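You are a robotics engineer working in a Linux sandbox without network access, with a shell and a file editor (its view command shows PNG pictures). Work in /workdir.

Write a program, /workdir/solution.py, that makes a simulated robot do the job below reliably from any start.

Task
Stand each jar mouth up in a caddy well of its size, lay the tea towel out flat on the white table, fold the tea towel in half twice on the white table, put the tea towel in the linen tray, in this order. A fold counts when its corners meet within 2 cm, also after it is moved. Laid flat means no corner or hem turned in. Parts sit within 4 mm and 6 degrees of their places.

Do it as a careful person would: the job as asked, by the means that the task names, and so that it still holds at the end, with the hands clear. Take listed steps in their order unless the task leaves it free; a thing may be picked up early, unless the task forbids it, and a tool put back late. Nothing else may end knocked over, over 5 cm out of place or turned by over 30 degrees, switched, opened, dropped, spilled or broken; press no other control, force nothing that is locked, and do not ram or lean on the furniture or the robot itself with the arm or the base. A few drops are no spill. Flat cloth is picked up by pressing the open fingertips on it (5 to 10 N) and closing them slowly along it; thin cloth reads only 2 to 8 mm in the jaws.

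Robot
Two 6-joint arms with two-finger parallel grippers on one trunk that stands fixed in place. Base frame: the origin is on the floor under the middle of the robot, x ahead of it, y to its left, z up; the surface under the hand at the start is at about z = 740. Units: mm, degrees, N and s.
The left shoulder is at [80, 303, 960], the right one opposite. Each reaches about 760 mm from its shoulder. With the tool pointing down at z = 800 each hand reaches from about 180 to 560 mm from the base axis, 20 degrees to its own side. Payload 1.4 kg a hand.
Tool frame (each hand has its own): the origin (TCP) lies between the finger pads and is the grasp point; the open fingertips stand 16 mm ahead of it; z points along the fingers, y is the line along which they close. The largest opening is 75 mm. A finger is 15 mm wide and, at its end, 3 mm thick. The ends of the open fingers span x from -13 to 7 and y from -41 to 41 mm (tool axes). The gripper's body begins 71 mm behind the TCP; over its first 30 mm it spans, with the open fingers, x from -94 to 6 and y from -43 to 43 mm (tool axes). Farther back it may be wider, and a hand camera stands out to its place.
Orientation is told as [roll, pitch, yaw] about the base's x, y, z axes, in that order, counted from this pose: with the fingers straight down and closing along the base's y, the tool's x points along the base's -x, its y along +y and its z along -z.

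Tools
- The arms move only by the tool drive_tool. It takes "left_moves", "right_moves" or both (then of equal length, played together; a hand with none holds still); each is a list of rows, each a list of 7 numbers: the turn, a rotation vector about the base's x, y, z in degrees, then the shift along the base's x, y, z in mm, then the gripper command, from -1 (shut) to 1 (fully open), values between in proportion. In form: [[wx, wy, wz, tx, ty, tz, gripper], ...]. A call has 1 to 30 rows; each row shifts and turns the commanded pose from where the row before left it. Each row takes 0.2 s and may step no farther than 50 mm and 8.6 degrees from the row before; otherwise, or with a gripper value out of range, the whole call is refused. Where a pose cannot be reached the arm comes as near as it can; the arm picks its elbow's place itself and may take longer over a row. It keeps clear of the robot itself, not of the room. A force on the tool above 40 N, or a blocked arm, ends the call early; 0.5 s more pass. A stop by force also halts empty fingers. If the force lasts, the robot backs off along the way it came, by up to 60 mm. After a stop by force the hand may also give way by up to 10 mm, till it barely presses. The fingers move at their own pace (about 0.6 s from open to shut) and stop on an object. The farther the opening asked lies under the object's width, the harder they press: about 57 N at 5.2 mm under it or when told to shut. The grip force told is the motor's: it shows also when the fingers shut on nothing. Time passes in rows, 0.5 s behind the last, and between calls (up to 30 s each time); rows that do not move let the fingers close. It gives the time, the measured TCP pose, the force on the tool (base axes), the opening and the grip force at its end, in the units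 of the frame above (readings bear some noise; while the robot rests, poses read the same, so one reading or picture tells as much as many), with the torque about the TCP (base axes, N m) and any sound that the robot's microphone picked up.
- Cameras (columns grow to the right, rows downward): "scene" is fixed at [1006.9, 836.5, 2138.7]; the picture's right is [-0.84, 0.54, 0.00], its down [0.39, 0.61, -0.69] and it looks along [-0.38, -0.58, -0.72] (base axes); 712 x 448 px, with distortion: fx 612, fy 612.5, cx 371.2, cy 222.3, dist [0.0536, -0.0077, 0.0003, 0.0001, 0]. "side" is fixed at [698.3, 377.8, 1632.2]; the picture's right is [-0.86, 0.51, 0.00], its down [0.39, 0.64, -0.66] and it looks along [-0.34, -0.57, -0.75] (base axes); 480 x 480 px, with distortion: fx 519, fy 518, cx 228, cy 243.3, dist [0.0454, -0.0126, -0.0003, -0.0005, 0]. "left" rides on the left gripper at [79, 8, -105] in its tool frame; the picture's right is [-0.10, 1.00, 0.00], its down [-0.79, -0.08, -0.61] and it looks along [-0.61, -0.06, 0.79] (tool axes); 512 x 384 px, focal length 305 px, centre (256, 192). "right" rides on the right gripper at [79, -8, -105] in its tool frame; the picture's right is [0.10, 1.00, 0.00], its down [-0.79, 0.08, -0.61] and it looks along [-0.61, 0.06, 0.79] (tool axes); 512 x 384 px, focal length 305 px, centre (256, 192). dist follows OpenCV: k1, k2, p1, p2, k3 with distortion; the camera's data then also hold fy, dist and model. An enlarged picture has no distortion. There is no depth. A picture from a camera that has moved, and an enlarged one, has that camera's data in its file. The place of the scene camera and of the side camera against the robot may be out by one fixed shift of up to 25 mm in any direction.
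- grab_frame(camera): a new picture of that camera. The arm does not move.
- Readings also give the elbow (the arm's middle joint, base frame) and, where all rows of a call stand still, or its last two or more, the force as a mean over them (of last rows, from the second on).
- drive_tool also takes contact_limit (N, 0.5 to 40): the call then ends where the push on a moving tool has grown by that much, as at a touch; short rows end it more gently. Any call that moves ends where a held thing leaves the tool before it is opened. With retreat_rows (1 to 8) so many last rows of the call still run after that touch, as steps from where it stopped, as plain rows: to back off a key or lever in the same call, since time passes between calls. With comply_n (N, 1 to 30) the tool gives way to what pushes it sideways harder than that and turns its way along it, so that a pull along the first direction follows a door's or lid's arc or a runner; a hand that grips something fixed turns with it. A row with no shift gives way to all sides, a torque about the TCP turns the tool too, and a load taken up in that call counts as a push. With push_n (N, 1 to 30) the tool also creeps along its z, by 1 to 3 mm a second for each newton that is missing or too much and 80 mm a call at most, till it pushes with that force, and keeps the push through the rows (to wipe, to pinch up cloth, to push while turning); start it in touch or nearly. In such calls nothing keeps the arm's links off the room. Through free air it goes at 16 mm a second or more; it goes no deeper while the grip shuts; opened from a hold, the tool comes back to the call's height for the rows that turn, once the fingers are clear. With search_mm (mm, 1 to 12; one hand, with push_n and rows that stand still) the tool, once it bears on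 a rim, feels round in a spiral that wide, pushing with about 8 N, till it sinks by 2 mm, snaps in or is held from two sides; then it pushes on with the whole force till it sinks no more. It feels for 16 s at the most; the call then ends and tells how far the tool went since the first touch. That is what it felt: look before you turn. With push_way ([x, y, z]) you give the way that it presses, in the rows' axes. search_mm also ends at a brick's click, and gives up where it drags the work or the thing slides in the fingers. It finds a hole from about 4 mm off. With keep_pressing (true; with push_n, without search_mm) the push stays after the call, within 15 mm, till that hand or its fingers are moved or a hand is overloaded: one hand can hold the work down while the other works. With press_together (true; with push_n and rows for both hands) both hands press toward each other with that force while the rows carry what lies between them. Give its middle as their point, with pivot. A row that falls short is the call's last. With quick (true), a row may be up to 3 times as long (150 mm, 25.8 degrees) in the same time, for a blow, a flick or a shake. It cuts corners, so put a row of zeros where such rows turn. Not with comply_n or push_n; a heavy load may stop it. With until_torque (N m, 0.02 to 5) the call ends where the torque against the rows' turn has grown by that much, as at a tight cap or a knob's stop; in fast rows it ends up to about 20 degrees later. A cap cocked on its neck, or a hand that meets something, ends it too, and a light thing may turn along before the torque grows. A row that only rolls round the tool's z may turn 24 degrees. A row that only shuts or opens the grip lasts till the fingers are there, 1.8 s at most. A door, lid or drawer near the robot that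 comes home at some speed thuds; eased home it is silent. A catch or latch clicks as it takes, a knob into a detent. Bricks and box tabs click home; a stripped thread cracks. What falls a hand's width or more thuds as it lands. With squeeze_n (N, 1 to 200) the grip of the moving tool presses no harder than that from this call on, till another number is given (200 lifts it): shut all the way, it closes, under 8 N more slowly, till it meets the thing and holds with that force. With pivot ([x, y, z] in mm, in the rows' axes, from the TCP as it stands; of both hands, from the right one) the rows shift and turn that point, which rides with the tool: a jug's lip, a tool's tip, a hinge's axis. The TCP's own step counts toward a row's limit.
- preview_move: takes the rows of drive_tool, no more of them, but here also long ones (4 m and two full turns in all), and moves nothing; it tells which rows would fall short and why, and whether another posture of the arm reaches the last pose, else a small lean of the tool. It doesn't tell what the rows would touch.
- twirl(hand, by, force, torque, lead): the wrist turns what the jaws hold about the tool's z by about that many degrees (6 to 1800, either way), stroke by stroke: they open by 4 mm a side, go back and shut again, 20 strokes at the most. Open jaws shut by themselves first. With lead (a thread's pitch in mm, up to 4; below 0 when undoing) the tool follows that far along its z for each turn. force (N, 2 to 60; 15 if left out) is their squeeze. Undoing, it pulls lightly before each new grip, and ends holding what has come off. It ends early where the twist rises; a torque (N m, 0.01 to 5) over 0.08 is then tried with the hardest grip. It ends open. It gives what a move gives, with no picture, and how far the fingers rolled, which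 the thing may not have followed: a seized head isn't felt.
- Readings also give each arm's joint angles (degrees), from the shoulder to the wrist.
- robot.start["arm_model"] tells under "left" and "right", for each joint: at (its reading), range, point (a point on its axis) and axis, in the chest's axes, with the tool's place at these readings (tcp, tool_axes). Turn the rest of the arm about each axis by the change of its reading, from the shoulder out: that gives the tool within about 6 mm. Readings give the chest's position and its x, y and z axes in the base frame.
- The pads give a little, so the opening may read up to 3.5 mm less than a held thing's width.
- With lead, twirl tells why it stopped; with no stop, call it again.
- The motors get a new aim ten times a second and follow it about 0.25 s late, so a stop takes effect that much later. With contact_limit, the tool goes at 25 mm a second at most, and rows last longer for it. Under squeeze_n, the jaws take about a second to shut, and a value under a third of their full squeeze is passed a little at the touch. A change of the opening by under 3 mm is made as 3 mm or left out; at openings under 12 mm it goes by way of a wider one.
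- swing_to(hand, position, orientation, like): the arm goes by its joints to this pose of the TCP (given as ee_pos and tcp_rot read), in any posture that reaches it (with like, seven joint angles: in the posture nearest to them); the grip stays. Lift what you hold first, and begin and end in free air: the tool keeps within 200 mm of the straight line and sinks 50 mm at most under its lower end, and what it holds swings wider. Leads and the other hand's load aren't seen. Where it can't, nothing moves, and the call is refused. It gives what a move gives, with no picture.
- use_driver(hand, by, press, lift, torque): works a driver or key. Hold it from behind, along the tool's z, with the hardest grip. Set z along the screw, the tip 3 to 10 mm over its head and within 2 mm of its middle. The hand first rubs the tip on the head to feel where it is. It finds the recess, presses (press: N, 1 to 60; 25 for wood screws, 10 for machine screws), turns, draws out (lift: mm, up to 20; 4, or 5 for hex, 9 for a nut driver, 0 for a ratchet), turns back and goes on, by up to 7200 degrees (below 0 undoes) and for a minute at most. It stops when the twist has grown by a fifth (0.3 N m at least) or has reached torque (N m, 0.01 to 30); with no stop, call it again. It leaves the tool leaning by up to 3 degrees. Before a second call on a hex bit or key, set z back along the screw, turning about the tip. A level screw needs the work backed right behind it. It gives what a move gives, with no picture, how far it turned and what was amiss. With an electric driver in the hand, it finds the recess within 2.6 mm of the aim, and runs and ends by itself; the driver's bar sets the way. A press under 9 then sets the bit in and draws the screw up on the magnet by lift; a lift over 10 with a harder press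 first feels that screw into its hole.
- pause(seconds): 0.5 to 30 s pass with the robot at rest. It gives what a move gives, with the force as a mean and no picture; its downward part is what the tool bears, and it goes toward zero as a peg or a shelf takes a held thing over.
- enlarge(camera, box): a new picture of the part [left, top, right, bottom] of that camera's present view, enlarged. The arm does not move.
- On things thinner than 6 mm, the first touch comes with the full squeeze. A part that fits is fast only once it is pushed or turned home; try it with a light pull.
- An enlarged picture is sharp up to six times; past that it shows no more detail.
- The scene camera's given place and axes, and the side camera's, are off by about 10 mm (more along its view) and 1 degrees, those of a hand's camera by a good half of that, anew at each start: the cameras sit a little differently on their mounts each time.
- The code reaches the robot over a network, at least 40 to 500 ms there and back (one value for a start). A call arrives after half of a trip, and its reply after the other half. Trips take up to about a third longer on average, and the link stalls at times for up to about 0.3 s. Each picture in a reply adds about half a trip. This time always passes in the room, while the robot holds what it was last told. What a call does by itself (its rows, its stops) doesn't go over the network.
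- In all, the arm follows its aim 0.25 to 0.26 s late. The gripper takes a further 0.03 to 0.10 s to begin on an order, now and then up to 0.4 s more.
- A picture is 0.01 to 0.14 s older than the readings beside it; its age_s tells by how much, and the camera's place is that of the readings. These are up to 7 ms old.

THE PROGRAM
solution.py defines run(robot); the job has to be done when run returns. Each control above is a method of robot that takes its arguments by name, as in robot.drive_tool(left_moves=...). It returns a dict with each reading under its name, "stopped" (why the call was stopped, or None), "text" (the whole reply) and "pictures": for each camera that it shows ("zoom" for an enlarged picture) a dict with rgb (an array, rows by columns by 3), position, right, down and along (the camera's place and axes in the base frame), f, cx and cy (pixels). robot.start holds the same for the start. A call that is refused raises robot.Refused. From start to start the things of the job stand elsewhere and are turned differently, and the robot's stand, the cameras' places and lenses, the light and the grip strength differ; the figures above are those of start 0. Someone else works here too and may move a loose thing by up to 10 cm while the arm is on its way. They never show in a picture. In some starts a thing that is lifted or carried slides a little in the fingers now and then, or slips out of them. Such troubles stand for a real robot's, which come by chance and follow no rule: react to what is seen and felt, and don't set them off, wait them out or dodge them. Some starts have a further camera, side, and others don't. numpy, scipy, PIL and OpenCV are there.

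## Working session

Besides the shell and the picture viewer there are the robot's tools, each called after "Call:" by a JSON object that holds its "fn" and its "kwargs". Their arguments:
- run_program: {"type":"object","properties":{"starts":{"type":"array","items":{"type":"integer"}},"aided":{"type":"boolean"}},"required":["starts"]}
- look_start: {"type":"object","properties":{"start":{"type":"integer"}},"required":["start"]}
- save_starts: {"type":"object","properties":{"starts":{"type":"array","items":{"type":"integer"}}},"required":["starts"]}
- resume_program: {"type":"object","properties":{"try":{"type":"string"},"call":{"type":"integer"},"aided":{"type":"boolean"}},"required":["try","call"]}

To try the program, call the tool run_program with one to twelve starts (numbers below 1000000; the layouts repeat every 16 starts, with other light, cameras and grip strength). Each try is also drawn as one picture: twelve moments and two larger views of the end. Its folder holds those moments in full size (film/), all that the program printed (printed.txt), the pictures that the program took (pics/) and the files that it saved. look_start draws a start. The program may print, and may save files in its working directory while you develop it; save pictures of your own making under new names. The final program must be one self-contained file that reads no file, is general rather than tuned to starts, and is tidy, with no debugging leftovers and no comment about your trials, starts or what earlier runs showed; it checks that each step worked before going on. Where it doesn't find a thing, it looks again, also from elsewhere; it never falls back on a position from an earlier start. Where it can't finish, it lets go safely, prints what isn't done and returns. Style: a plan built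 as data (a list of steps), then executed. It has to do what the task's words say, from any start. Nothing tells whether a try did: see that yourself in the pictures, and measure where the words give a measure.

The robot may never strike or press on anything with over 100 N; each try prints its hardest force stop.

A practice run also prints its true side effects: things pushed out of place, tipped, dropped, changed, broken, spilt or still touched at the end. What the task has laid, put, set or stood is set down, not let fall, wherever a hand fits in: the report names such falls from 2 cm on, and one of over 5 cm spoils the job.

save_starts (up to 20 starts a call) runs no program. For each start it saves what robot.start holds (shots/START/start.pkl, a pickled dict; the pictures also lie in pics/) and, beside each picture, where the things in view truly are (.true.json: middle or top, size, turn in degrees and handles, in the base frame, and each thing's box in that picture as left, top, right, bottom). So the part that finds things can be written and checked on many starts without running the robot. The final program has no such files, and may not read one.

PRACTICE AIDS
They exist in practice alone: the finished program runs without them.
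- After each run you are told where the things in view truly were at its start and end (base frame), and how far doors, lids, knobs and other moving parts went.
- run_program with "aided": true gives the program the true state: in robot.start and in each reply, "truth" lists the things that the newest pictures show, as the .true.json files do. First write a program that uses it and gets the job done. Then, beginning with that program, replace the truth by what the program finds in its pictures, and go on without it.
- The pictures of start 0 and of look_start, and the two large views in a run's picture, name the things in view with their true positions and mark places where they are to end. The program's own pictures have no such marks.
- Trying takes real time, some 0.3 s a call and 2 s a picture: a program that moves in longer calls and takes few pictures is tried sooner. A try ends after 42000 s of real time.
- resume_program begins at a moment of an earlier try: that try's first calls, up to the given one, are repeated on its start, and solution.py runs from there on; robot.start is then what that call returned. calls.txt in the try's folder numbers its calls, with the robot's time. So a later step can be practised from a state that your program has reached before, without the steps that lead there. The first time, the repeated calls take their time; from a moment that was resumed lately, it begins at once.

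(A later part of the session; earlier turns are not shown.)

```bash
cd /workdir; cat dev/t74.py; cat dev/ed.py; cat dev/x_r.py; sed -n 1,60p dev/harness.py; cat dev/t60.py
```

```text
import sys,pickle,time; sys.path.insert(0,'/workdir/dev')
from lg import *; from sol import *
exec(open('/workdir/dev/stack.py').read())
S=pickle.load(open('/tmp/cs.pk','rb')); n=int(sys.argv[1]); ims=[]
def frame(s):
    c=s['true']; g=list(s['g']); m=c[g].mean(0); v=s['view']; z=m[2]=740+2.*len(g)
    G=Grid(m,70,1.); sh=np.log(G.map(v,blur(v.rgb,1),z)+12); t=sh[...,2]-sh[...,0]; ok=G.shown(v,z); lo,hi=np.percentile(t[ok],[15,92]); cloth=ok&(t>lo+.5*(hi-lo))
    d=thread_directions(G.map(v,blur(v.rgb,1),z))[cv2.erode(cv2.morphologyEx(np.uint8(cloth),cv2.MORPH_CLOSE,disc(7)),disc(2))>0].sum(); a=np.angle(d)/4
    inw=unit(at_height(G.points[cloth].mean(0),z)-m); ways=sorted(heading(a+np.arange(4)*np.pi/2),key=lambda w:-w@inw)[:2]
    H=np.array(ways); own=(at_height(G.points[cloth],z)-m)@H.T
    if len(g)<=2:
        far=[k for k in range(4) if k not in g]; lat=unit(c[far].mean(0)-m) if len(g)==2 else unit(c[3-g[0]]-m); ways.sort(key=lambda w:abs(w@lat))
    H=np.array(ways); own=(at_height(G.points[cloth],z)-m)@H.T
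    return m+(np.percentile(own,1.5,axis=0)-4)@H,H
TYPE={0:(1,1),1:(0,1),2:(0,0),3:(1,0)}; rooms={}
for s in [s for s in S if len(s['g'])==n][int(sys.argv[2]):][:int(sys.argv[3])]:
    if s['run'] not in rooms: rooms[s['run']]=pickle.load(open('/workdir/runs/076_%s/step1.pk'%s['run'],'rb'))[0].room
    p,H=frame(s); v=s['view']; c=s['true'][list(s['g'])]; t0=time.time(); top=s['g'][c[:,2].argmax()]
    pale=(1-2*np.array(TYPE[top]))@H
    K=Corner(rooms[s['run']],v,Patch(p,H,pale)); Z={1:1.3,2:1.9,4:3}[n]; N=int(101*Z)
    match,T=K.top(0 if n==1 else 14)
    rgb=sample(v.rgb,v.project(p+square(np.arange(N)/Z-30)@H),0); im=np.ascontiguousarray(rgb[...,::-1]); P=lambda o:tuple(((np.array(o)+30)*Z).round().astype(int).tolist())
    M=np.zeros((N,N),np.uint8); q=((K.own+30)*Z).round().astype(int).clip(0,N-1); M[q[:,1],q[:,0]]=1; M=cv2.morphologyEx(M,cv2.MORPH_CLOSE,disc(2))
    cs,_=cv2.findContours(M,cv2.RETR_EXTERNAL,cv2.CHAIN_APPROX_NONE); cv2.drawContours(im,cs,-1,(0,255,255),1)
    for h in T.hems: cv2.line(im,P((T.corner-p)@H.T),P((T.corner+25*h-p)@H.T),(0,0,255),1)
    cv2.circle(im,P(K.edge),3,(0,160,0),1)
    cv2.putText(im,'%s %s c%d'%(s['run'][5:],s['tag'],top),(3,11),0,.4,(0,0,220),1)
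    o=''
    if n==1:
        ms=[Corner.top(K,0)[0] for K.patch in [replace(K.patch,pale=np.array(w)@H) for w in ((1,1),(1,-1),(-1,1),(-1,-1))]]; o='%.2f'%sorted(ms)[-2 if max(ms)==match else -1]
    cv2.putText(im,'%.2f %s b%.0f'%(match,o,K.bluntness),(3,N-4),0,.45,(0,0,255),1); ims.append(im)
C={1:12,2:8,4:5}[n]; ims+=[0*ims[0]]*(-len(ims)%C); cv2.imwrite('/workdir/view/a.png',np.vstack([np.hstack(ims[i:i+C]) for i in range(0,len(ims),C)]))
def sub(p,*pairs):
    p='/workdir/src/'+p.removeprefix('src/') if not p.startswith('/') else p; s=open(p).read()
    for a,b in pairs:
        assert s.count(a)==1,(p,a,s.count(a)); s=s.replace(a,b)
    open(p,'w').write(s)
def between(p,start,end,new):
    """replace from `start` up to (not including) `end` (None: to the end)"""
    p='/workdir/src/'+p.removeprefix('src/') if not p.startswith('/') else p; s=open(p).read()
    assert s.count(start)==1,(p,start,s.count(start)); i=s.index(start); j=s.index(end,i+1) if end else len(s)
    open(p,'w').write(s[:i]+new+s[j:])
PAT=Pinch(opening=0.1,lead=0,strictness=40,within=2.5,drop=0,force=2,firmness=30)
class Pat(Haul):
    def run(self,towel):
        (arm,)=self.arms; pull=self.pulls[arm]; kind=pull.kind
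        self.station.park(self.rig.other(arm)); self.hover([arm]); self.press([arm],kind.force)
        film(self.station,None,[arm.name+'!'],'down'); say(' down',(arm.tip-pull.track[0]).round(1))
        with suppress(Slip): self.rig.follow({arm:self.paths[arm][SUBSTEPS:-2*SUBSTEPS]},speed=.1,press=kind.force,rest=2,sliding=True)
        film(self.station,None,[arm.name+'!'],'in'); say(' in',(arm.tip-pull.track[-1]).round(1),*state(self.station))
        with suppress(Slip): self.rig.follow({arm:self.paths[arm][-2*SUBSTEPS:]},speed=.3,rest=2)
        film(self.station,None,[arm.name+'!'],'up'); say(' up',*state(self.station))
def pat(st,a,b,cant=0):
    a,b=at_height(a,TABLE_Z+0.),at_height(b,TABLE_Z+0.); d=unit(b-a); kind=replace(PAT,cant=cant*DEG)
    h=best_haul(st,[Option(reach_cost(st.room,arm,a),[Pull(arm,kind,np.array([a,b]),np.full(2,bearing(-d)),-12*d+6*UP)],Pat) for arm in st.arms])
    say('PAT',a.round(),b.round(),h and (h.arms[0].name,round(h.cost,1))); h.run(None)
def experiment(robot):
    st=take_over(robot,'/workdir/runs/076_start34/t343.pk'); v=variant(); robot.pause(seconds=.5)
    X,Y=np.eye(3)[:2]; c=towel_truth(st,SPY); say(*state(st)); cant=(0,20)[v%2]
    low=c[:,0].min(); y=c[:,1].max()-16
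    pat(st,np.array([low-16,y,0]),np.array([low+12,y,0]),cant)
    c=towel_truth(st,SPY); high=c[:,1].max(); x=c[:,0].min()+16
    pat(st,np.array([x,high+16,0]),np.array([x,high-9,0]),cant)
    st.park(); film(st,surroundings(c.mean(0),50),['scene','side'],'end'); say('END',*state(st))
import sys,os,time,pickle,traceback,resource
np.set_printoptions(precision=2,suppress=True,linewidth=200)
class Spy:
    def __init__(s,robot):
        s.robot=robot; s.start=robot.start; s.Refused=robot.Refused; s.t0=time.time(); s.n=0; s.time=0; s.truth=robot.start.get('truth'); s.known={t['name']:t for t in s.truth or []}
        s.f=open('log.pk','wb'); s.note('start',{},robot.start)
    def note(s,name,k,r):
        r=dict(r); r['pictures']={c:dict(p,rgb=cv2.imencode('.png',p['rgb'],[cv2.IMWRITE_PNG_COMPRESSION,1])[1]) for c,p in r.get('pictures',{}).items()}
        pickle.dump((name,k,r),s.f); s.f.flush()
    def __getattr__(s,name):
        def call(**k):
            r=getattr(s.robot,name)(**k); s.n+=1; s.time=r.get('time',s.time); s.truth=r.get('truth') or s.truth; s.last=r; s.known.update({t['name']:t for t in s.truth or []})
            s.note(name,k,r); return r
        return call
    def thing(s,n): return [t for t in s.truth or [] if n in t['name']]
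def say(*a):
    print('[%d %.0fs r%.0f c%.0f]'%(SPY.n,SPY.time,time.time()-SPY.t0,time.process_time()),*a,flush=True)
def startno(): return int(os.getcwd().split('start')[-1].split('_')[0])
def trace(name,show=lambda r,*a,**k:r,owner=None):
    f=getattr(owner,name) if owner else globals()[name]
    def g(*a,**k):
        try: r=f(*a,**k)
        except Trouble as e: say(name,'TROUBLE',e); raise
        t=show(r,*a,**k)
        if t is not ...: say(name,t)
        return r
    if owner: setattr(owner,name,g)
    else: globals()[name]=g
real_run=globals().get('run')
def run(robot):
    global SPY
    SPY=Spy(robot); sys.stdout=open('out.txt','w')
    try: experiment(SPY)
    except Exception: print(traceback.format_exc())
    say('END maxrss',resource.getrusage(resource.RUSAGE_SELF).ru_maxrss//1024)
def dump(obj,name):
    import types
    m=types.ModuleType('sol'); sys.modules['sol']=m
    for k,v in list(globals().items()):
        if isinstance(v,type) and v.__module__ in('<run_path>','__main__','sol'): v.__module__='sol'; setattr(m,k,v)
    pickle.dump(obj,open(name,'wb'))
def save(st,name):
    r=st.rig.robot; st.rig.robot=None; t=st.__dict__.pop('last_towel',None); dump((st,SPY.known),name+'.pk'); st.rig.robot=r; st.last_towel=t; say('SAVED',name,'after call',SPY.n)
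from t57 import *
def tell(st):
    r=st.room; print('table',r.table.place.round(2),'tray',r.tray.place.round(2),'caddy',r.caddy.place.round(2))
def whole(path,m,f):
    st,known=pickle.load(open('/workdir/runs/'+path,'rb')); print(path); tell(st)
    for j in st.room.jars:
        if j.well is None: j.well=st.room.free_wells[0]
    st.room.move_caddy(st.room.caddy.place.copy())
    print('  halve'); h,t=chain(st,T(m,f*DEG,194,155),halvings,halving_cost,(194,155))
    if not h: return
    way=unit(at_height(sum(p.sweep for p in h.pulls.values()),0.)); m=np.mean([p.track[-1] for p in h.pulls.values()],0)-77*way
    print('  double'); h,t=chain(st,T(m,bearing(way),95,155),doublings,doubling_cost,(95,155))
    if not h: return
    way=unit(at_height(h.pulls[h.arms[1]].sweep,0.)); m=np.mean([p.track[-1] for p in h.pulls.values()],0)-58*way
    print('  tow'); chain(st,T(m,bearing(t.closed)+h.turn,96,78),towings,towing_cost,(96,78))
cases={'a':[('026_start1/t325.pk',[430,0],0),('026_start13/step1.pk',[430,-150],45),('026_start27/step0.pk',[430,100],90)],
'b':[('019_start0/step0.pk',[430,-100],45),('026_start3/step1.pk',[430,0],90),('026_start28/step1.pk',[430,0],90),('026_start10/step1.pk',[430,0],0)]}
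for c in cases[sys.argv[1]]:
    try: whole(*c)
    except Exception as e:
        import traceback; print(traceback.format_exc()[-600:])
```

```bash
cd /workdir; sed -n 1,32p src/00_head.py; grep -n "^def \|^class " src/00_head.py; cat > /tmp/e.py <<'EOF'
import sys; sys.path.insert(0,'/workdir/dev'); from ed import *
F='70_towel_see.py'
sub('42_jars_see.py',("at_height(np.stack(np.meshgrid(steps, steps), axis=-1).reshape(-1, 2), 0.0)","at_height(square(steps).reshape(-1, 2), 0.0)"))
sub('40_find.py',("""        steps = np.arange(0, 2 * half + cell / 2, cell)
        self.points = self.origin + np.stack(np.meshgrid(steps, steps), axis=-1)""","""        self.points = self.origin + square(np.arange(0, 2 * half + cell / 2, cell))"""))
sub('35_calib.py',("np.stack(np.meshgrid(*[np.arange(-36, 36, 0.25)] * 2), axis=-1)","square(np.arange(-36, 36, 0.25))"))
sub('00_head.py',("def disc(",'''def square(steps):
    """All pairs of some steps, the first running along the rows."""
    return np.stack(np.meshgrid(steps, steps), axis=-1)


def disc('''))
sub(F,("def blue_cells(grid, view, shown):","def blue_cells(grid, view, shown, z=CLOTH_Z):"),("blur(view.rgb, 0.8), CLOTH_Z) + 12)","blur(view.rgb, 0.8), z) + 12)"),
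("CHECK, STRIPE = 39.3, 8.6","CHECK, STRIPE, LAYER = 39.3, 8.6, 2.0"),
("def side_lengths(corners):",'''def cloth_points(room, view, middle):
    """Where a close view shows cloth round a point: what is blue, and what lies within the sharp edges near that."""
    grid, z = Grid(middle, 65, 0.5), middle[2]
    shown, colours = grid.shown(view, z) & (room.table.outside(grid.points) < -3), grid.map(view, np.float32(view.rgb), z)
    blue, shade = blue_cells(grid, view, shown, z), np.log(colours + 12)
    if not blue.any():
        raise Trouble("a corner of the tea towel is not in sight")
    plain = (cv2.erode(np.uint8(shown), disc(8)) > 0) & (abs(room.tray.outside(grid.points)) > 9)
    sharpness = np.hypot(*np.gradient(blur(shade, 1) - blur(shade, 3), axis=(0, 1))).max(axis=-1)
    edges = plain & (sharpness > max(5 * np.percentile(sharpness[shown], 25), 0.004))
    edged = cv2.morphologyEx(edges & cv2.dilate(blue, disc(30)) | blue, cv2.MORPH_CLOSE, disc(10))
    lit = colours[..., 2] > 0.75 * np.median(colours[blue > 0, 2])
    cloth = cv2.morphologyEx(cv2.erode(edged, disc(3)) & lit | blue, cv2.MORPH_OPEN, disc(3))
    labels = cv2.connectedComponents(cv2.dilate(cloth, disc(2)))[1]
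    return at_height(grid.points[(labels == np.bincount(labels[blue > 0]).argmax()) & (cloth > 0)], z)


def kept_apart(points, distance):
    """Those of some points that keep a distance from all that are taken before them."""
    taken = []
    for point in points:
        if all(norm(point - other) > distance for other in taken):
            taken.append(point)
    return taken


def side_lengths(corners):'''))
between(F,"@dataclass\nclass Patch:","class Towel:",'''@dataclass
class Patch:
    """The uppermost cloth within `half` of a spot, which counts from a corner along its two hems.

    The check ends in a pale stripe at those hems that face the way `pale`, and in blue at the others.
    """
    corner: np.ndarray
    hems: np.ndarray
    pale: np.ndarray
    spot: tuple = (26, 26)
    half: int = 48

    def own(self, points):
        return (points - self.corner) @ np.linalg.pinv(self.hems)

    def shifted(self, own):
        return replace(self, corner=self.corner + own @ self.hems)

    def check(self, own):
        """How blue the cloth is at places that count from the corner."""
        is_stripe = -own * np.sign(self.hems @ self.pale) % CHECK < STRIPE
        return blur(np.where(is_stripe, 0.3, 1).prod(axis=-1) * (own > 0).all(axis=-1), 1.2)

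    def tint(self, view):
        """How blue a view shows the patch, and where it shows it."""
        pixels = view.project(self.corner + (square(np.arange(-self.half, self.half + 1)) + self.spot) @ self.hems)
        shade = np.log(sample(blur(view.rgb, 0.6), pixels, 0) + 12)
        return shade[..., 2] - shade[..., 0], sample(view.unhidden(), pixels, 0) > 0.9

    def locate(self, view, reach=15):
        """How well a view shows the check near there (1 at best), and by how much it lies off."""
        check = self.check(square(np.arange(-self.half - reach, self.half + reach + 1)) + self.spot)
        tint, shown = self.tint(view)
        if (shown * check[reach:-reach, reach:-reach]).sum() < 500:
            return 0.0, np.zeros(3)
        match = np.nan_to_num(cv2.matchTemplate(check, tint, cv2.TM_CCOEFF_NORMED, mask=np.float32(shown)), posinf=0)
        return match.max(), (reach - np.array(np.unravel_index(match.argmax(), match.shape))[::-1]) @ self.hems

    def fitted(self, view, reach):
        """The patch turned, sheared and shifted onto the check that a view shows, and how well it then matches."""
        tint, shown = self.tint(view)
        down, right = np.gradient(blur(tint, 1.2))
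        slopes = ((right + 1j * down) ** 2)[cv2.erode(np.uint8(shown), disc(4)) > 0]
        turns = np.array([np.angle(family[abs(np.angle(family)) < 55 * DEG].sum()) / 2 for family in (-slopes, slopes)])
        hems = heading(turns + [0, np.pi / 2])[:, :2] @ self.hems
        turned = replace(self, corner=self.corner + self.spot @ (self.hems - hems), hems=hems)
        match, shift = turned.locate(view, reach)
        return replace(turned, corner=turned.corner + shift), match


class Corner:
    """A corner of the towel's outline, seen from close by."""

    def __init__(self, room, view, patch):
        self.view, self.points = view, cloth_points(room, view, patch.corner + 15 * patch.hems.sum(axis=0))
        own = patch.own(self.points)
        tips = own[(own @ heading(np.arange(25, 66, 10) * DEG)[:, :2].T).argmin(axis=0)]
        self.patch = replace(patch.shifted(tips.min(axis=0)), spot=(28, 28), half=26)

    def single_layer(self):
        """The corner of the cloth that lies here, and by how much the outline is unlike that of one lying flat."""
        fits = [replace(self.patch, pale=signs @ self.patch.hems).fitted(self.view, 8) for signs in square([-1, 1]).reshape(4, 2)]
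        flaws = []
        for patch, match in fits:
            own = patch.own(self.points)
            flaws.append(max(norm(own).min(), -2 - own[own.max(axis=1) < 45].min(initial=0), 50 * (0.85 - match)))
        return fits[np.argmin(flaws)][0], min(flaws)

    def top_layer(self):
        """The corner of the uppermost layer, and how far it lies short of the outline's along each hem."""
        inner, _ = replace(self.patch.shifted(np.array([14, 14])), spot=(44, 44)).fitted(self.view, 20)
        starts = [replace(inner.shifted(step), spot=self.patch.spot) for step in CHECK * square([-1, 0, 1]).reshape(9, 2)]
        fits = [start.fitted(self.view, 6) for start in starts if abs(self.patch.own(start.corner) - 20).max() < 28]
        top, _ = max(fits, key=lambda fit: fit[1] - 0.004 * self.patch.own(fit[0].corner).sum())
        return top, self.patch.own(top.corner)


class Oblong:
    """The flat or folded towel, with its `ways`: that to the corner of its two pale hems and that to each crease.

    Its own x runs along its shorter sides, towards the last crease. The ways need only be roughly right.
    """

    def __init__(self, corners, ways):
        sides = np.roll(corners, -1, axis=0) - corners
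        front = max((sides - np.roll(sides, 2, axis=0)) / 2, key=lambda side: unit(side) @ ways[-1] - norm(side) / 60)
        self.corners, self.middle, self.axes = corners, corners.mean(axis=0), turn_about(2, bearing(front))
        self.half = abs((corners - self.middle) @ self.axes).mean(axis=0)[:2]
        self.ways = ways @ turn_about(2, (len(ways) > 1) * (bearing(ways[-1]) - bearing(front)))
        self.pale, self.creases = self.ways[0], self.ways[1:]

    def moved(self, middle, axes):
        turn = self.axes @ axes.T
        return Oblong(middle + (self.corners - self.middle) @ turn, self.ways @ turn)

    def loose_corners(self, floor):
        """Patches at the corners at which no crease ends."""
        return [Patch(at_height(corner, floor + LAYER * 2 ** len(self.creases)),
                      (self.axes * np.sign((self.middle - corner) @ self.axes)).T[:2], self.pale)
                for corner in self.corners if (self.creases @ (corner - self.middle) < 0).all()]


''')
between(F,"    def depth(self, points):","    @property\n    def sides",'''    def has_moved(self, view):
        """Whether a fixed camera shows bare table where it last showed cloth, or the other way round."""
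        earlier = [old for old in self.views if old.camera is view.camera]
        if not earlier:
            return False
        (cloth, bare), (was_cloth, was_bare) = (cloth_and_bare(self.room, self.grid, each) for each in (view, earlier[-1]))
        changed = cloth & cv2.erode(was_bare, disc(3)) | bare & cv2.erode(was_cloth, disc(3))
        return (cv2.morphologyEx(changed, cv2.MORPH_OPEN, disc(1)) & cv2.dilate(self.mask, disc(40))).sum() > 300

''')
between(F,"    def corner_patches(","    def hems(self):",'''    def outward(self, point, reach):
        """The way out of the cloth that lies within reach of a point of the outline."""
        return unit(point - self.points[norm(self.points - point) < reach].mean(axis=0))

    def tips(self):
        """The points of the outline that stand out most, the farthest first."""
        return kept_apart(self.outline[np.argsort(-norm(self.outline - self.middle))], 110)

    def sharp_points(self):
        """The points of the outline round which there is about as little cloth as at a corner."""
        shares = sample(cv2.filter2D(np.float32(self.mask), -1, disc(18) / disc(18).sum()), self.grid.to_cells(self.outline), 1)
        return kept_apart(self.outline[np.argsort(shares)[:(shares < 0.37).sum()]], 70)

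''')
s=open('/workdir/src/'+F).read().rstrip()+'''


def see_corner(station, patch):
    """Looks at a corner of the towel with the nearer hand's camera."""
    middle = patch.corner + 25 * patch.hems.sum(axis=0)
    for arm in sorted(station.arms, key=lambda arm: norm(middle - arm.base)):
        station.park(station.rig.other(arm))
        for view in station.overlook([arm], surroundings(middle, 45), enlarged=True):
            if patch.tint(view)[1].mean() > 0.9:
                return Corner(station.room, view, patch)
    raise Trouble("a corner of the tea towel is not in sight")


@lru_cache(maxsize=1)
def single_corners(station, towel):
    """The sharp points of the outline taken for corners of the cloth, each with its flaw."""
    found = []
    for point in sorted(towel.sharp_points(), key=lambda point: point[1]):
        hems = -heading(bearing(towel.outward(point, 50)) + np.array([-45, 45]) * DEG)
        with suppress(Trouble):
            found.append(see_corner(station, Patch(at_height(point, CLOTH_Z), hems, hems.sum(axis=0))).single_layer())
    return found


'''
open('/workdir/src/'+F,'w').write(s)

F='72_towel_haul.py'
sub(F,("They draw the cloth over the table by `drag` and let go at the height `drop`.","They draw the cloth over the table by `drag` and let go at the height `drop`,\n    opening as far as at first or to `parting`."),
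("    firmness: float = 1.0\n","    firmness: float = 1.0\n    parting: float | None = None\n"),
("TIP_PINCH = Pinch(opening=70, lead=35, strictness=0.5, within=10, drop=28, depth=52, cant=3 * DEG)\n",""),
("MIDDLE_PINCH = Pinch(opening=42,","MIDDLE_PINCH = Pinch(opening=48,"),
("drop=14, cant=58 * DEG, firmness=15)","drop=14, cant=58 * DEG, firmness=15, parting=14)"),
("drop=0, force=2, firmness=30)","drop=0, force=5, firmness=30)\nNUDGE = Pinch(opening=37, lead=0, strictness=40, within=2.5, drop=0, force=12, firmness=30)"),
("TOWING_PINCH = Pinch(opening=54, lead=27, strictness=6, within=4, drop=16, depth=31, force=8, bulk=3, cant=4 * DEG)",
 "TOWING_PINCH = Pinch(opening=58, lead=29, strictness=6, within=4, drop=16, depth=34, force=10, bulk=2.5, cant=5 * DEG,\n                     parting=30)"),
('''    def hover(self, arms):''','''    @property
    def lay(self):
        """The way in which the haul lays the towel down."""
        track = self.pulls[self.arms[-1]].track
        return unit(at_height(track[-1] - track[-3], 0.0))

    def hover(self, arms):'''),
('''    def release(self, arms, opening=None):
        self.rig.set_jaws({arm: opening or self.pulls[arm].kind.opening for arm in arms})
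        self.rig.follow({arm: self.paths[arm][-2 * SUBSTEPS:] for arm in arms}, speed=0.35)
''','''    def release(self, arms):
        self.rig.set_jaws({arm: self.pulls[arm].kind.parting or self.pulls[arm].kind.opening for arm in arms})
        self.rig.follow({arm: self.paths[arm][-2 * SUBSTEPS:] for arm in arms}, speed=0.35)

    def rise(self):
        """Takes the fingertips straight up off the cloth."""
        with suppress(Slip):
            self.rig.follow({arm: arm.shift_tip(np.tile(arm.joints, (3, 1)), np.outer([15, 40, HOVER], UP))
                             for arm in self.arms}, speed=0.4)
'''),
("self.release([hook], 14.0)","self.release([hook])"),
('''        self.rig.follow({arm: arm.shift_tip(np.tile(arm.joints, (3, 1)), np.outer([15, 40, HOVER], UP))
                         for arm in self.arms}, speed=0.4)


@dataclass
class Option''','''        self.rise()


class Nudge(Haul):
    """One finger pins the layers that stick out, while the other draws the uppermost one towards it."""

    def run(self, towel):
        self.approach(towel)
        self.press(self.arms, NUDGE.force)
        with suppress(Slip):
            self.rig.send({arm: [arm.aim] * 3 for arm in self.arms}, NUDGE.opening - np.linspace(0, 16, 4)[1:])
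        self.rise()


@dataclass
class Option'''))

F='74_towel_steps.py'
sub(F,("CREASE_ROLL, DOUBLE_CREASE_ROLL = 4.0, 14.0","CREASE_ROLL, DRAG_COSTS = 14.0, ({70: 0, 30: 4, -10: 10}, {-70: 0})\nTRUE_CORNER, ALIGNED = 7.0, 10.0"),
("DOUBLE_CREASE_ROLL * near","CREASE_ROLL * near"),
("ends + 18 * inwards + CREASE_ROLL * across,","ends + 18 * inwards,"),
("np.argsort(ends @ oblong.front)","np.argsort(ends @ oblong.creases[0])"),
('def best_places(room,','''def crowding_cost(gaps):
    """How awkward it is for the towel to lie with such gaps between its outline and all else."""
    return 3 * np.exp((12.0 - gaps.min(axis=-1).astype(float)) / 15)


def best_places(room,'''),
('''    costs = 3 * np.exp((12.0 - gaps.min(axis=-1).astype(float)) / 15)
    costs += 1.5 * wrap(''','''    costs = crowding_cost(gaps) + 1.5 * wrap('''))
between(F,"def hem_spreads(","def middle_lines(",'''def spreads_by_ends(station, grips, outwards, length, kind):
    """Ways to hang the towel from the ends of a hem of about this length, and to lay it down."""
    size = (TOWEL_LENGTH, TOWEL_WIDTH) if length > TOWEL_WIDTH + 15 else (TOWEL_WIDTH, TOWEL_LENGTH)
    return lays(station, grips, outwards, unit(grips[1] - grips[0]), size, kind, size[0] - 2 * kind.depth + 25)


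def hem_spreads(station, towel, hem, drag):
    """Ways to open the towel by the top layer at the ends of a straight stretch of its outline."""
    along, kind = unit(hem.end - hem.start), replace(TOP_LAYER_PINCH, drag=drag)
    grips = np.array([corner_grip(towel, point, way * along, left_of(along), kind.depth) for point, way in ((hem.start, 1), (hem.end, -1))])
    return spreads_by_ends(station, grips, (-along, along), norm(hem.end - hem.start), kind)


def corner_spreads(station, first, second, drag):
    """Ways to open the towel by two true corners, if a hem runs from the first to the second with the cloth on its left."""
    line, kind, hems = second.corner - first.corner, replace(CORNER_PINCH, drag=drag), np.array([first.hems, second.hems[::-1]])
    if not (220 < norm(line) < 1.05 * TOWEL_LENGTH and (hems[:, 0] @ unit(line) * [1, -1] > 0.85).all()):
        return []
    grips = at_height([first.corner, second.corner] + np.array([kind.depth, GRIP_INWARD]) @ hems, TABLE_Z)
    options = spreads_by_ends(station, grips, -hems[:, 0], norm(line), kind)
    for option in options:
        for pull, corner in zip(option.pulls, (first, second)):
            pull.mark = replace(corner, half=48)
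    return options


def tip_spreads(station, towel, tips):
    """Ways to stretch the towel between two of its tips or, by one tip, to bring it within reach of both hands."""
    kind, outwards = replace(TOP_LAYER_PINCH, strictness=0.5), np.array([towel.outward(tip, 70) for tip in tips])
    grips = tips - kind.depth * outwards
    if len(tips) == 1:
        return lays(station, grips, outwards, left_of(outwards[0]), (TOWEL_WIDTH / 2, TOWEL_LENGTH), kind)
    return [option for order in ([0, 1], [1, 0]) for option in lays(
        station, grips[order], outwards[order], unit(grips[order[1]] - grips[order[0]]),
        (TOWEL_LENGTH + 50, TOWEL_WIDTH), kind, TOWEL_LENGTH + 45)]


def spreads(station, towel, corners, held):
    """Lists of ways to open the towel, the most promising first; they shun the points at which it was last held."""
    def is_new(*points):
        return any(norm(held - point).min(initial=1e3) > 75 for point in points)

    ways = [(12 * (not is_new(first.corner, second.corner)), partial(corner_spreads, station, first, second))
            for first, second in itertools.permutations(corners, 2)]
    ways += [(10 + hem.flaw / 8, partial(hem_spreads, station, towel, hem)) for hem in towel.hems()
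             if hem.alignment > 0.28 and 220 < norm(hem.end - hem.start) < 1.05 * TOWEL_LENGTH and is_new(hem.start, hem.end)]
    for drags in DRAG_COSTS:
        yield [replace(option, cost=option.cost + cost + drags[drag]) for cost, way in ways for drag in drags for option in way(drag)]
    pairs = sorted(itertools.combinations(towel.tips(), 2), key=lambda pair: -norm(pair[0] - pair[1]))
    for tips in [pair for pair in pairs if is_new(*pair)][:3] + [[tip] for tip in towel.tips()]:
        yield tip_spreads(station, towel, np.array(tips))


''')
between(F,"def towings(","def doubling_cost(",'''def nudges(station, top, lag, layers):
    """Ways to draw the uppermost of some layers outward along that hem along which it lags more."""
    along, across = top.hems[np.argsort(-lag)]
    pin = min(lag.max() - 4.5, 26)
    spot = top.corner + (NUDGE.opening / 2 + 1.5 - pin) * along + 12 * across - layers * LAYER / 2 * UP
    kind, mark = replace(NUDGE, cant=1.5 * DEG * layers), replace(top, spot=(45, 45), half=42)
    return [Option(reach_cost(station.room, arm, spot), [Pull(arm, kind, np.array([spot] * 2), bearing([-along] * 2), 10 * UP, mark)], Nudge)
            for arm in station.arms]


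def towings(station, oblong):
    """Ways to tow the folded towel over a long side of the tray and into it, by the middle of its second crease."""
    tray, front, ahead = station.room.tray, oblong.creases[-1], oblong.half[0] - TOWING_PINCH.depth
    grip = oblong.middle + ahead * front
    grip[2] = station.room.floor(grip)
    way = tray.axes[:, 1] * np.sign(tray.axes[:, 1] @ (tray.middle - oblong.middle + 100 * front))
    end = at_height(tray.middle, TRAY_FLOOR) + (ahead + 10) * way
    curve = CubicHermiteSpline([0, 1], [grip, end], norm(end - grip) * np.array([front, way]))
    shares, heights = [0, 0.04, 0.11, 0.27, 0.46, 0.64, 0.79, 0.91, 1], [0, 12, 30, 47, 47, 46, 40, 30, TOWING_PINCH.drop]
    track, headings = curve(shares) + np.outer(heights, UP), np.unwrap(bearing(curve(shares, 1)))
    return [Option(reach_cost(station.room, arm, track).max(), [Pull(arm, TOWING_PINCH, track, headings, 5 * way + 10 * UP)])
            for arm in station.arms if np.ptp(headings) < 50 * DEG]


def halving_cost(station, placed):
    """How awkward it is to halve the flat towel."""
    spots = [placed([(x, 0)]) for x in (TOWEL_WIDTH / 2 - 20, 20 - TOWEL_WIDTH / 2)]
    return 2 * np.min([working_cost(station.room, arms, spots).sum(axis=-1) for arms in itertools.permutations(station.arms)], axis=0)


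def towing_cost(station, placed):
    """How crooked the way into the tray is for the folded towel."""
    tray, middle, edge = station.room.tray, placed([(0, 0)])[..., 0, :], placed([(TOWEL_WIDTH / 4, 0)])[..., 0, :]
    onward = bearing(tray.middle - edge)
    return 25 * (wrap(onward - bearing(edge - middle)) ** 2 + wrap(onward - bearing(tray.axes[:, 1]), np.pi) ** 2)


''')
sub(F,('''def doubling_cost(station, placed):
    """How awkward it is to fold a halved towel whose crease faces its own x, and to tow it from there."""''',
'''def doubling_cost(offset, station, placed):
    """How awkward it is to fold the halved towel, whose upper layer lies off by `offset` along its own y.

    The fold shifts that layer towards the robot at the far corner, so it had best lie off the other way.
    """'''),
("    return np.min(costs, axis=0) + np.minimum(towing_cost(station, placed), 40) / 4\n",
 "    return np.min(costs, axis=0) + 1.2 * (abs(offset) + np.diff(placed([(0, offset), (0, 0)]), axis=-2)[..., 0, 0])\n"))
between(F,"def resting_pulls(","    def haul_cost(moved):",'''def resting_pulls(station, oblong, middles, turns):
    """Pulls that move the towel along with some middles and turns.

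    One hand does it for four layers, which turn less than it does. A single layer is kept taut by its diagonal.
    """
    facing, half = bearing(oblong.axes[:, 0]), oblong.half - 25
    if len(oblong.creases) == 2:
        yield from ([Pull(arm, WIDE_TOUCH, middles, facing + np.pi / 2 + 1.3 * turns, 10 * UP)] for arm in station.arms)
        return
    for angle in np.arange(0, 360, 15) * DEG if len(oblong.creases) else bearing(square([-1, 1]) * half).ravel():
        radius, headings = (half / (abs(heading(angle)[:2]) + 1e-6)).min(), facing + angle + turns
        spokes = heading(headings) * (radius + 5 * np.sign(np.arange(len(turns))))[:, None]
        yield [Pull(arm, RESTING_TOUCH, track, (headings + headings.mean() + np.pi) / 2, 10 * UP)
               for arm, track in zip(station.arms, [middles + spokes, middles - spokes])]


def better_places(station, oblong, ways, cost_of, gain):
    """Up to two poses (cost, middle, axes) in which the towel lies better for one of the `ways`, by `gain` at least."""
''')
between(F,"    (middle, axes, half), places, present = oblong.frame","        if cost + min(present, 10)",'''    def placed(points):
        return oblong.middle + at_height(points, 0.0) @ oblong.axes.T

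    outline, places, present = rectangle_outline(oblong.half, 0, 40, None, 0).points, [], haul_cost(oblong)
    limit = cost_of(station, placed) + min(crowding_cost(station.room.open_table(placed(outline))), 10) + present - gain
    for cost, *pose in best_places(station.room, outline, bearing(oblong.axes[:, 0]), partial(cost_of, station), 30):
''')
sub(F,('''    middle, axes, half = oblong.frame
    facing, outline = bearing(axes[:, 0]), rectangle_outline(half, 0, 40, None, 0).points
''','''    middle, facing, outline = oblong.middle, bearing(oblong.axes[:, 0]), rectangle_outline(oblong.half, 0, 40, None, 0).points
'''),("-100 * DEG, 100 * DEG)","-95 * DEG, 95 * DEG)"),
("resting_pulls(station, middles, turns, half, facing):","resting_pulls(station, oblong, middles, turns):"))
between(F,"@dataclass\nclass Shape:",None,'''@dataclass
class Shape:
    """The creases of an oblong, its least and greatest short and long sides, and how ragged it may be."""
    creases: int
    least: tuple
    most: tuple
    raggedness: float

    def fits(self, towel, slack=0):
        return ((towel.sides + slack > self.least) & (towel.sides - slack < self.most)).all() and towel.raggedness - slack < self.raggedness


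FLAT = Shape(0, (296, 374), (325, 404), 17)
HALVED = Shape(1, (175, 295), (205, 328), 20)
QUARTERED = Shape(2, (125, 165), (177, 215), 24)


class TowelWork:
    """The steps with the towel. After each haul it is looked at anew; its `ways` are kept as an Oblong wants them."""

    def __init__(self, station):
        self.station, self.held, self.ways, self.allowed_flaw = station, np.zeros((0, 3)), np.zeros((1, 3)), TRUE_CORNER

    @cached_property
    def towel(self):
        return see_towel(self.station, self.station.room.towel)

    @property
    def oblong(self):
        return Oblong(self.towel.corners, self.ways)

    def true_corners(self):
        """The corners of the cloth that lie flat on the table, if it is open enough for them to be single layers."""
        found = single_corners(self.station, self.towel) if self.towel.area > 0.62 * TOWEL_AREA else []
        return [corner for corner, flaw in found if flaw < self.allowed_flaw]

    def lies_flat(self):
        if not FLAT.fits(self.towel) or len(self.true_corners()) < 4:
            return False
        self.ways = unit(sum(corner.pale for corner in self.true_corners()))[None]
        return True

    def is_folded(self, shape, slack=0):
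        return len(self.ways) == shape.creases + 1 and shape.fits(self.towel, slack)

    def haul(self, choices):
        """Carries out the best haul from the first list of ways that has a feasible one; returns it if it goes through."""
        station, towel = self.station, self.towel
        haul = next(filter(None, (best_haul(station, options) for options in choices)), None)
        del self.towel
        if not haul:
            raise Trouble("the tea towel is out of reach")
        self.held, station.room.towel = np.zeros((0, 3)), table_points(station.room.table)[:, :2]
        try:
            haul.run(towel)
        except Trouble:
            station.let_go()
            return None
        tracks = [pull.track[min(TOP + 2, len(pull.track) - 2):] for pull in haul.pulls.values()]
        self.held, self.ways = at_height([track[-1] for track in tracks], TABLE_Z), self.ways @ turn_about(2, -haul.turn)
        laid = surroundings(np.linspace(tracks[0], tracks[-1], 6), 70)[:, :2]
        station.room.towel = towel.footprint if isinstance(haul, Nudge) else laid
        return haul

    def haul_in_place(self, ways, cost_of, patience):
        """Carries out one of the `ways`, or else a slide, if the towel lies awkwardly for them."""
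        station, oblong = self.station, self.oblong
        self.ways, slide = oblong.ways, partial(slides, station, oblong, better_places(station, oblong, ways, cost_of, 3.0 * 1.8 ** patience))
        return self.haul(choice() for choice in (partial(slide, 1), partial(slide, 0.5), partial(ways, station, oblong)))

    def fold(self, ways, cost_of, patience):
        haul = self.haul_in_place(ways, cost_of, patience)
        if haul and not isinstance(haul, Slide):
            self.ways = np.vstack([self.ways, haul.lay])

    def align(self, shape):
        """Nudges the top layer of the folded towel till it covers those under it, as long as that helps.

        Returns how far it then lies short of each loose corner.
        """
        station, worst = self.station, []
        while self.is_folded(shape, slack=18):
            oblong = self.oblong
            corners = oblong.loose_corners(station.room.floor(oblong.middle))
            layers = [see_corner(station, corner).top_layer() for corner in corners]
            top, lag = max(layers, key=lambda layer: layer[1].max())
            worst.append(sum(layer[1].clip(min=0).sum() for layer in layers))
            options = nudges(station, top, lag, 2 ** shape.creases)
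            if lag.max() > ALIGNED and worst[-1] < min(worst[:-2], default=np.inf) - 3 and best_haul(station, options):
                self.haul([options])
            elif self.is_folded(shape) and norm(lag) < 22:
                return np.array([layer[1] @ corner.hems for corner, layer in zip(corners, layers)])
            else:
                break
        raise Trouble("the corners of the folded tea towel do not meet")

    def spread(self):
        for _ in range(10):
            if self.lies_flat():
                return
            corners, self.allowed_flaw = self.true_corners(), self.allowed_flaw + FLAT.fits(self.towel)
            self.haul(spreads(self.station, self.towel, corners, self.held))
        if not self.lies_flat():
            raise Trouble("the tea towel does not come to lie flat")

    def halve(self):
        for attempt in range(5):
            if self.lies_flat():
                self.fold(halvings, halving_cost, attempt)
        if not self.is_folded(HALVED, slack=18):
            raise Trouble("the first fold does not come out")

    def quarter(self):
        for attempt in range(6):
            if len(self.ways) == 2:
                offset = self.align(HALVED).sum(axis=0) @ self.oblong.axes[:, 1]
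                self.fold(doublings, partial(doubling_cost, np.clip(offset, -12, 12)), attempt)
        self.align(QUARTERED)

    def stow(self):
        station, room = self.station, self.station.room
        for attempt in range(8):
            locate_tray(station, station.overlook(station.arms, room.tray.middle + square_steps(240, 60)))
            self.haul_in_place(towings, towing_cost, attempt)
            locate_tray(station, self.towel.views)
            if not self.is_folded(QUARTERED, slack=18):
                raise Trouble("the folds have come apart")
            if room.tray.outside(self.towel.outline).max() < 0:
                self.align(QUARTERED)
                return
        raise Trouble("the tea towel does not lie within the tray")


''')
sub('45_room.py',('''    def open_table(self, points):''','''    def floor(self, point):
        """The height at which things lie there."""
        return TRAY_FLOOR if self.tray.outside(point) < 0 else TABLE_Z

    def open_table(self, points):'''))
EOF
python3 /tmp/e.py; grep -n "functools" src/00_head.py; grep -n "\.depth(" src/*; grep -n "def bearing" -A3 src/00_head.py; grep -n "def heading" -A4 src/00_head.py;  grep -n "class Landmark" -A45 src/35_calib.py | grep -n "def \|axes"; grep -n "def unhidden" -B1 -A8 src/30_view.py
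```

```text
"""Stands the jars in their caddy, then spreads the tea towel, folds it twice and puts it in the tray.

Lengths are in mm and angles in radians, unless a name says degrees. A pose is a pair of a
position and a rotation matrix, in the robot's base frame.
"""
import itertools
from collections.abc import Callable
from contextlib import suppress
from dataclasses import dataclass, replace
from functools import cache, cached_property, partial

import cv2
import numpy as np
from scipy.interpolate import CubicHermiteSpline
from scipy.linalg import block_diag
from scipy.ndimage import gaussian_filter1d, median_filter
from scipy.spatial import KDTree
from scipy.spatial.transform import Rotation

cv2.setNumThreads(1)

TABLE_Z = 740.0
UP = np.array([0.0, 0.0, 1.0])
DEG = np.pi / 180


class Trouble(Exception):
    """A step did not work out; the message says how."""


class Slip(Trouble):
    """What a hand held has left its fingers."""
27:class Trouble(Exception):
31:class Slip(Trouble):
37:def norm(v):
41:def unit(v):
46:def at_height(point, z):
52:def heading(angle):
56:def bearing(v):
60:def wrap(angle, period=2 * np.pi):
64:def turn_about(axis, angle):
76:def from_rotvec(v):
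80:def to_rotvec(matrix):
84:def left_of(way):
88:def tilted(tilt):
93:def tilt_of(axis):
97:def attitude(yaw, lean):
102:def outside_prism(beside, above):
10:from functools import cache, cached_property, partial
src/30_view.py:88:        return self.focal / max(self.depth(point), 1.0)
src/30_view.py:95:        return self.depth(point) > 40 and (abs(2 * self.project(point) - self.size) < self.size).all()
src/30_view.py:120:            body = body[self.depth(body) > 15]
src/30_view.py:142:        return pixels + (shift * valid)[:, None] * across, across, peak * valid * (self.depth(points) > 40)
src/40_find.py:69:        return (self.map(view, view.unhidden(), z) > 0.9) & (view.depth(at_height(self.points, z)) > 50)
56:def bearing(v):
57-    return np.arctan2(v[..., 1], v[..., 0])
58-
59-
52:def heading(angle):
53-    return np.stack([np.cos(angle), np.sin(angle), np.zeros_like(angle, dtype=float)], axis=-1)
54-
55-
56-def bearing(v):
4:41-    def __init__(self, place, half, top, outlines):
8:45-    def caddy(cls, place):
13:50-    def table(cls, place):
17:54-    def tray(cls, place):
22:59-    def axes(self):
26:63-    def middle(self):
30:67-    def corners(self):
34:71-    def edges(self):
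37:74-                np.vstack([outline.normals for outline in self.outlines]) @ self.axes.T,
40:77-    def to_room(self, points):
41:78-        return points @ self.axes.T + at_height(self.place, 0.0)
43:80-    def to_own(self, points):
44:81-        return (points - at_height(self.place, 0.0)) @ self.axes
46:83-    def outside(self, points):
103-
104:    def unhidden(self):
105-        """1 where the picture shows the room, 0 where the robot may be in the way."""
106-        rim = heading(np.arange(0, 2 * np.pi, np.pi / 4))[:, :2] @ self.axes[:, :2].T
107-        slab = np.stack(np.meshgrid(np.linspace(-1, 1, 5), np.linspace(-1, 1, 15)), -1) * TRUNK_HALF
108-        mast = np.linspace(at_height(MAST_PLACE, TRUNK_TOP), at_height(MAST_PLACE, 1500.0), 8)
109-        bodies = [np.array([at_height(TRUNK_MIDDLE + slab, z) for z in (TRUNK_BOTTOM, TRUNK_TOP)]),
110-                  mast[:, None] + MAST_RADIUS * rim]
111-        for arm, read, sense, width in self.postures:
112-            centres, radii = arm.balls(arm.to_true(read, sense), width)
Traceback (most recent call last):
  File "/tmp/e.py", line 7, in <module>
    sub('00_head.py',("def disc(",'''def square(steps):
    ~~~^^^^^^^^^^^^^^^^^^^^^^^^^^^^^^^^^^^^^^^^^^^^^^^^
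        """All pairs of some steps, the first running along the rows."""
        ^^^^^^^^^^^^^^^^^^^^^^^^^^^^^^^^^^^^^^^^^^^^^^^^^^^^^^^^^^^^^^^^
    ...<2 lines>...
    
    
    def disc('''))
    ^^^^^^^^^^^^^^
  File "/workdir/dev/ed.py", line 4, in sub
    assert s.count(a)==1,(p,a,s.count(a)); s=s.replace(a,b)
           ^^^^^^^^^^^^^
AssertionError: ('/workdir/src/00_head.py', 'def disc(', 0)
```

```bash
cd /workdir; python3 - <<'EOF'
s=open('/tmp/e.py').read()
i=s.index("sub('42_jars_see.py'"); j=s.index("sub('00_head.py',(\"def disc(")
s=s[:i]+s[j:]
s=s.replace('''sub('00_head.py',("def disc(",''','''sub('00_head.py',("cached_property, partial","cached_property, lru_cache, partial"),("def heading(",''').replace("def disc('''))","def heading('''))").replace("bearing([-along] * 2)","np.full(2, bearing(-along))")
open('/tmp/e.py','w').write(s)
EOF
python3 /tmp/e.py; cp dev/kit6.py dev/old/kit6_nudge.py; cp dev/x_r.py dev/old/x_r_pat.py; : > dev/kit6.py
python3 - <<'EOF'
import sys; sys.path.insert(0,'/workdir/dev'); from ed import *
K='/workdir/dev/kit3.py'
between(K,"        if tw.raggedness<25 and CLOSE_UPS:","        return r\n","")
sub(K,("FILM=[]; CLOSE_UPS=True","FILM=[]; CORNERS=[]"),("for C in (Haul,Slide,Hooking,Doubling)","for C in (Haul,Slide,Nudge,Hooking,Doubling)"),
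("(v.opening,v.lead,v.drop)==(k.opening,k.lead,k.drop)","(v.opening,v.lead,v.drop,v.force)==(k.opening,k.lead,k.drop,k.force)"),
("not isinstance(h,Slide) and","not isinstance(h,(Slide,Nudge)) and"),
("    trace('send',","""    def drawn(K,top,label):
        p,H=K.patch.corner,K.patch.hems; Z=1.5; N=int(101*Z); v=K.view
        im=np.ascontiguousarray(sample(v.rgb,v.project(p+square(np.arange(N)/Z-30)@H),0)[...,::-1]); P=lambda q:tuple(((K.patch.own(q)+30)*Z).round().astype(int).tolist())
        M=np.zeros((N,N),np.uint8); q=((K.patch.own(K.points)+30)*Z).round().astype(int).clip(0,N-1); M[q[:,1],q[:,0]]=1
        cv2.drawContours(im,cv2.findContours(M,cv2.RETR_EXTERNAL,cv2.CHAIN_APPROX_NONE)[0],-1,(0,255,255),1)
        for h in top.hems: cv2.line(im,P(top.corner),P(top.corner+25*h),(0,0,255),1)
        t=''
        if SPY.truth:
            c=towel_truth(st,SPY); near=[k for k in np.argsort(c[:,2]) if norm(c[k]-p)<70]
            for k in near: cv2.circle(im,P(c[k]),2,(255,0,255),-1)
            t=' '.join('c%d%s'%(k,K.patch.own(c[k]).round().astype(int).tolist()) for k in near)
        cv2.putText(im,'%d %s'%(SPY.n,label),(2,11),0,.4,(0,0,220),1); CORNERS.append(im)
        r=CORNERS+[0*im]*(-len(CORNERS)%10); cv2.imwrite('corners.png',np.vstack([np.hstack(r[i:i+10]) for i in range(0,len(r),10)]))
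        return '%s at %s top %s true %s'%(label,p[:2].round(),K.patch.own(top.corner).round(),t)
    trace('single_layer',lambda r,K:drawn(K,r[0],'f%.1f'%r[1]),Corner)
    trace('top_layer',lambda r,K:drawn(K,r[0],'%d %d'%tuple(r[1].round())),Corner)
    trace('send',"""))
between(K,"def lenient():",None,"")
open('/workdir/dev/x_r.py','w').write('''def experiment(robot):
    st=take_over(robot,'/workdir/runs/076_start34/t343.pk'); v=variant(); robot.pause(seconds=.5); watch_work(st,'folds')
    trace('better_places',lambda r,*a:[(round(c),m[:2].round(),round(bearing(ax[:,0])/DEG)) for c,m,ax in r] or ...)
    trace('has_moved',lambda r,*a:r or ...,Towel); trace('align',owner=TowelWork)
    w=TowelWork(st); w.ways=np.array([[-.7,.7,0],[0,-1,0],[1,0,0.]])
    try: w.align(QUARTERED)
    except Trouble: pass
    w.stow(); st.park(); say('END',*state(st))
''')
X='/workdir/dev/x_full.py'
sub(X,("TIME_CAP=6600","TIME_CAP=2700"),("    lenient()\n",""))
between(X,"    if robot.truth:\n        plain,vetoed","def experiment","    trace('align',lambda r,*a:r.round().tolist(),TowelWork)\n")
EOF
python3 build.py x_smoke.py; cat dev/x_smoke.py; timeout 300 python3 dev/fake.py 1 runs/026_start1/t325.pk 2>&1 | tail -20; python3 build.py x_r.py; python3 -m pyflakes dev/sol.py
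```

```text
3456 lines
exec(open('/workdir/dev/x_full.py').read())
def experiment(robot):
    st=take_over(robot,'/workdir/runs/026_start1/t325.pk'); robot.known['tea towel']=pickle.load(open('/workdir/runs/026_start1/t325.pk','rb'))[1]['tea towel']; instrument(robot,st); lenient()
    w=TowelWork(st); st.room.towel=np.array([[450.,0]])+square_steps(150,50)[:,:2]
    say(FLAT.fits(w.towel)); w.haul(spreads(st,w.towel,w.held)); w.haul([tip_spreads(st,w.towel,np.array(w.towel.tips()[:2]),TIP_PINCH)])
    w.haul_in_place(halvings,np.array([1.,0,0]),halving_cost,0)
    w.towel.corners=at_height([[400,-100],[400+310,-100],[710,90],[400,90]],740.)-[90,0,0]; w.haul_in_place(doublings,np.array([0,-1.,0]),doubling_cost,0)
    w.towel.corners=at_height([[400,-100],[555,-100],[555,90],[400,90]],740.); w.haul_in_place(towings,np.array([0,-1.,0]),towing_cost,0)
3456 lines
python3.13: No module named pyflakes
```

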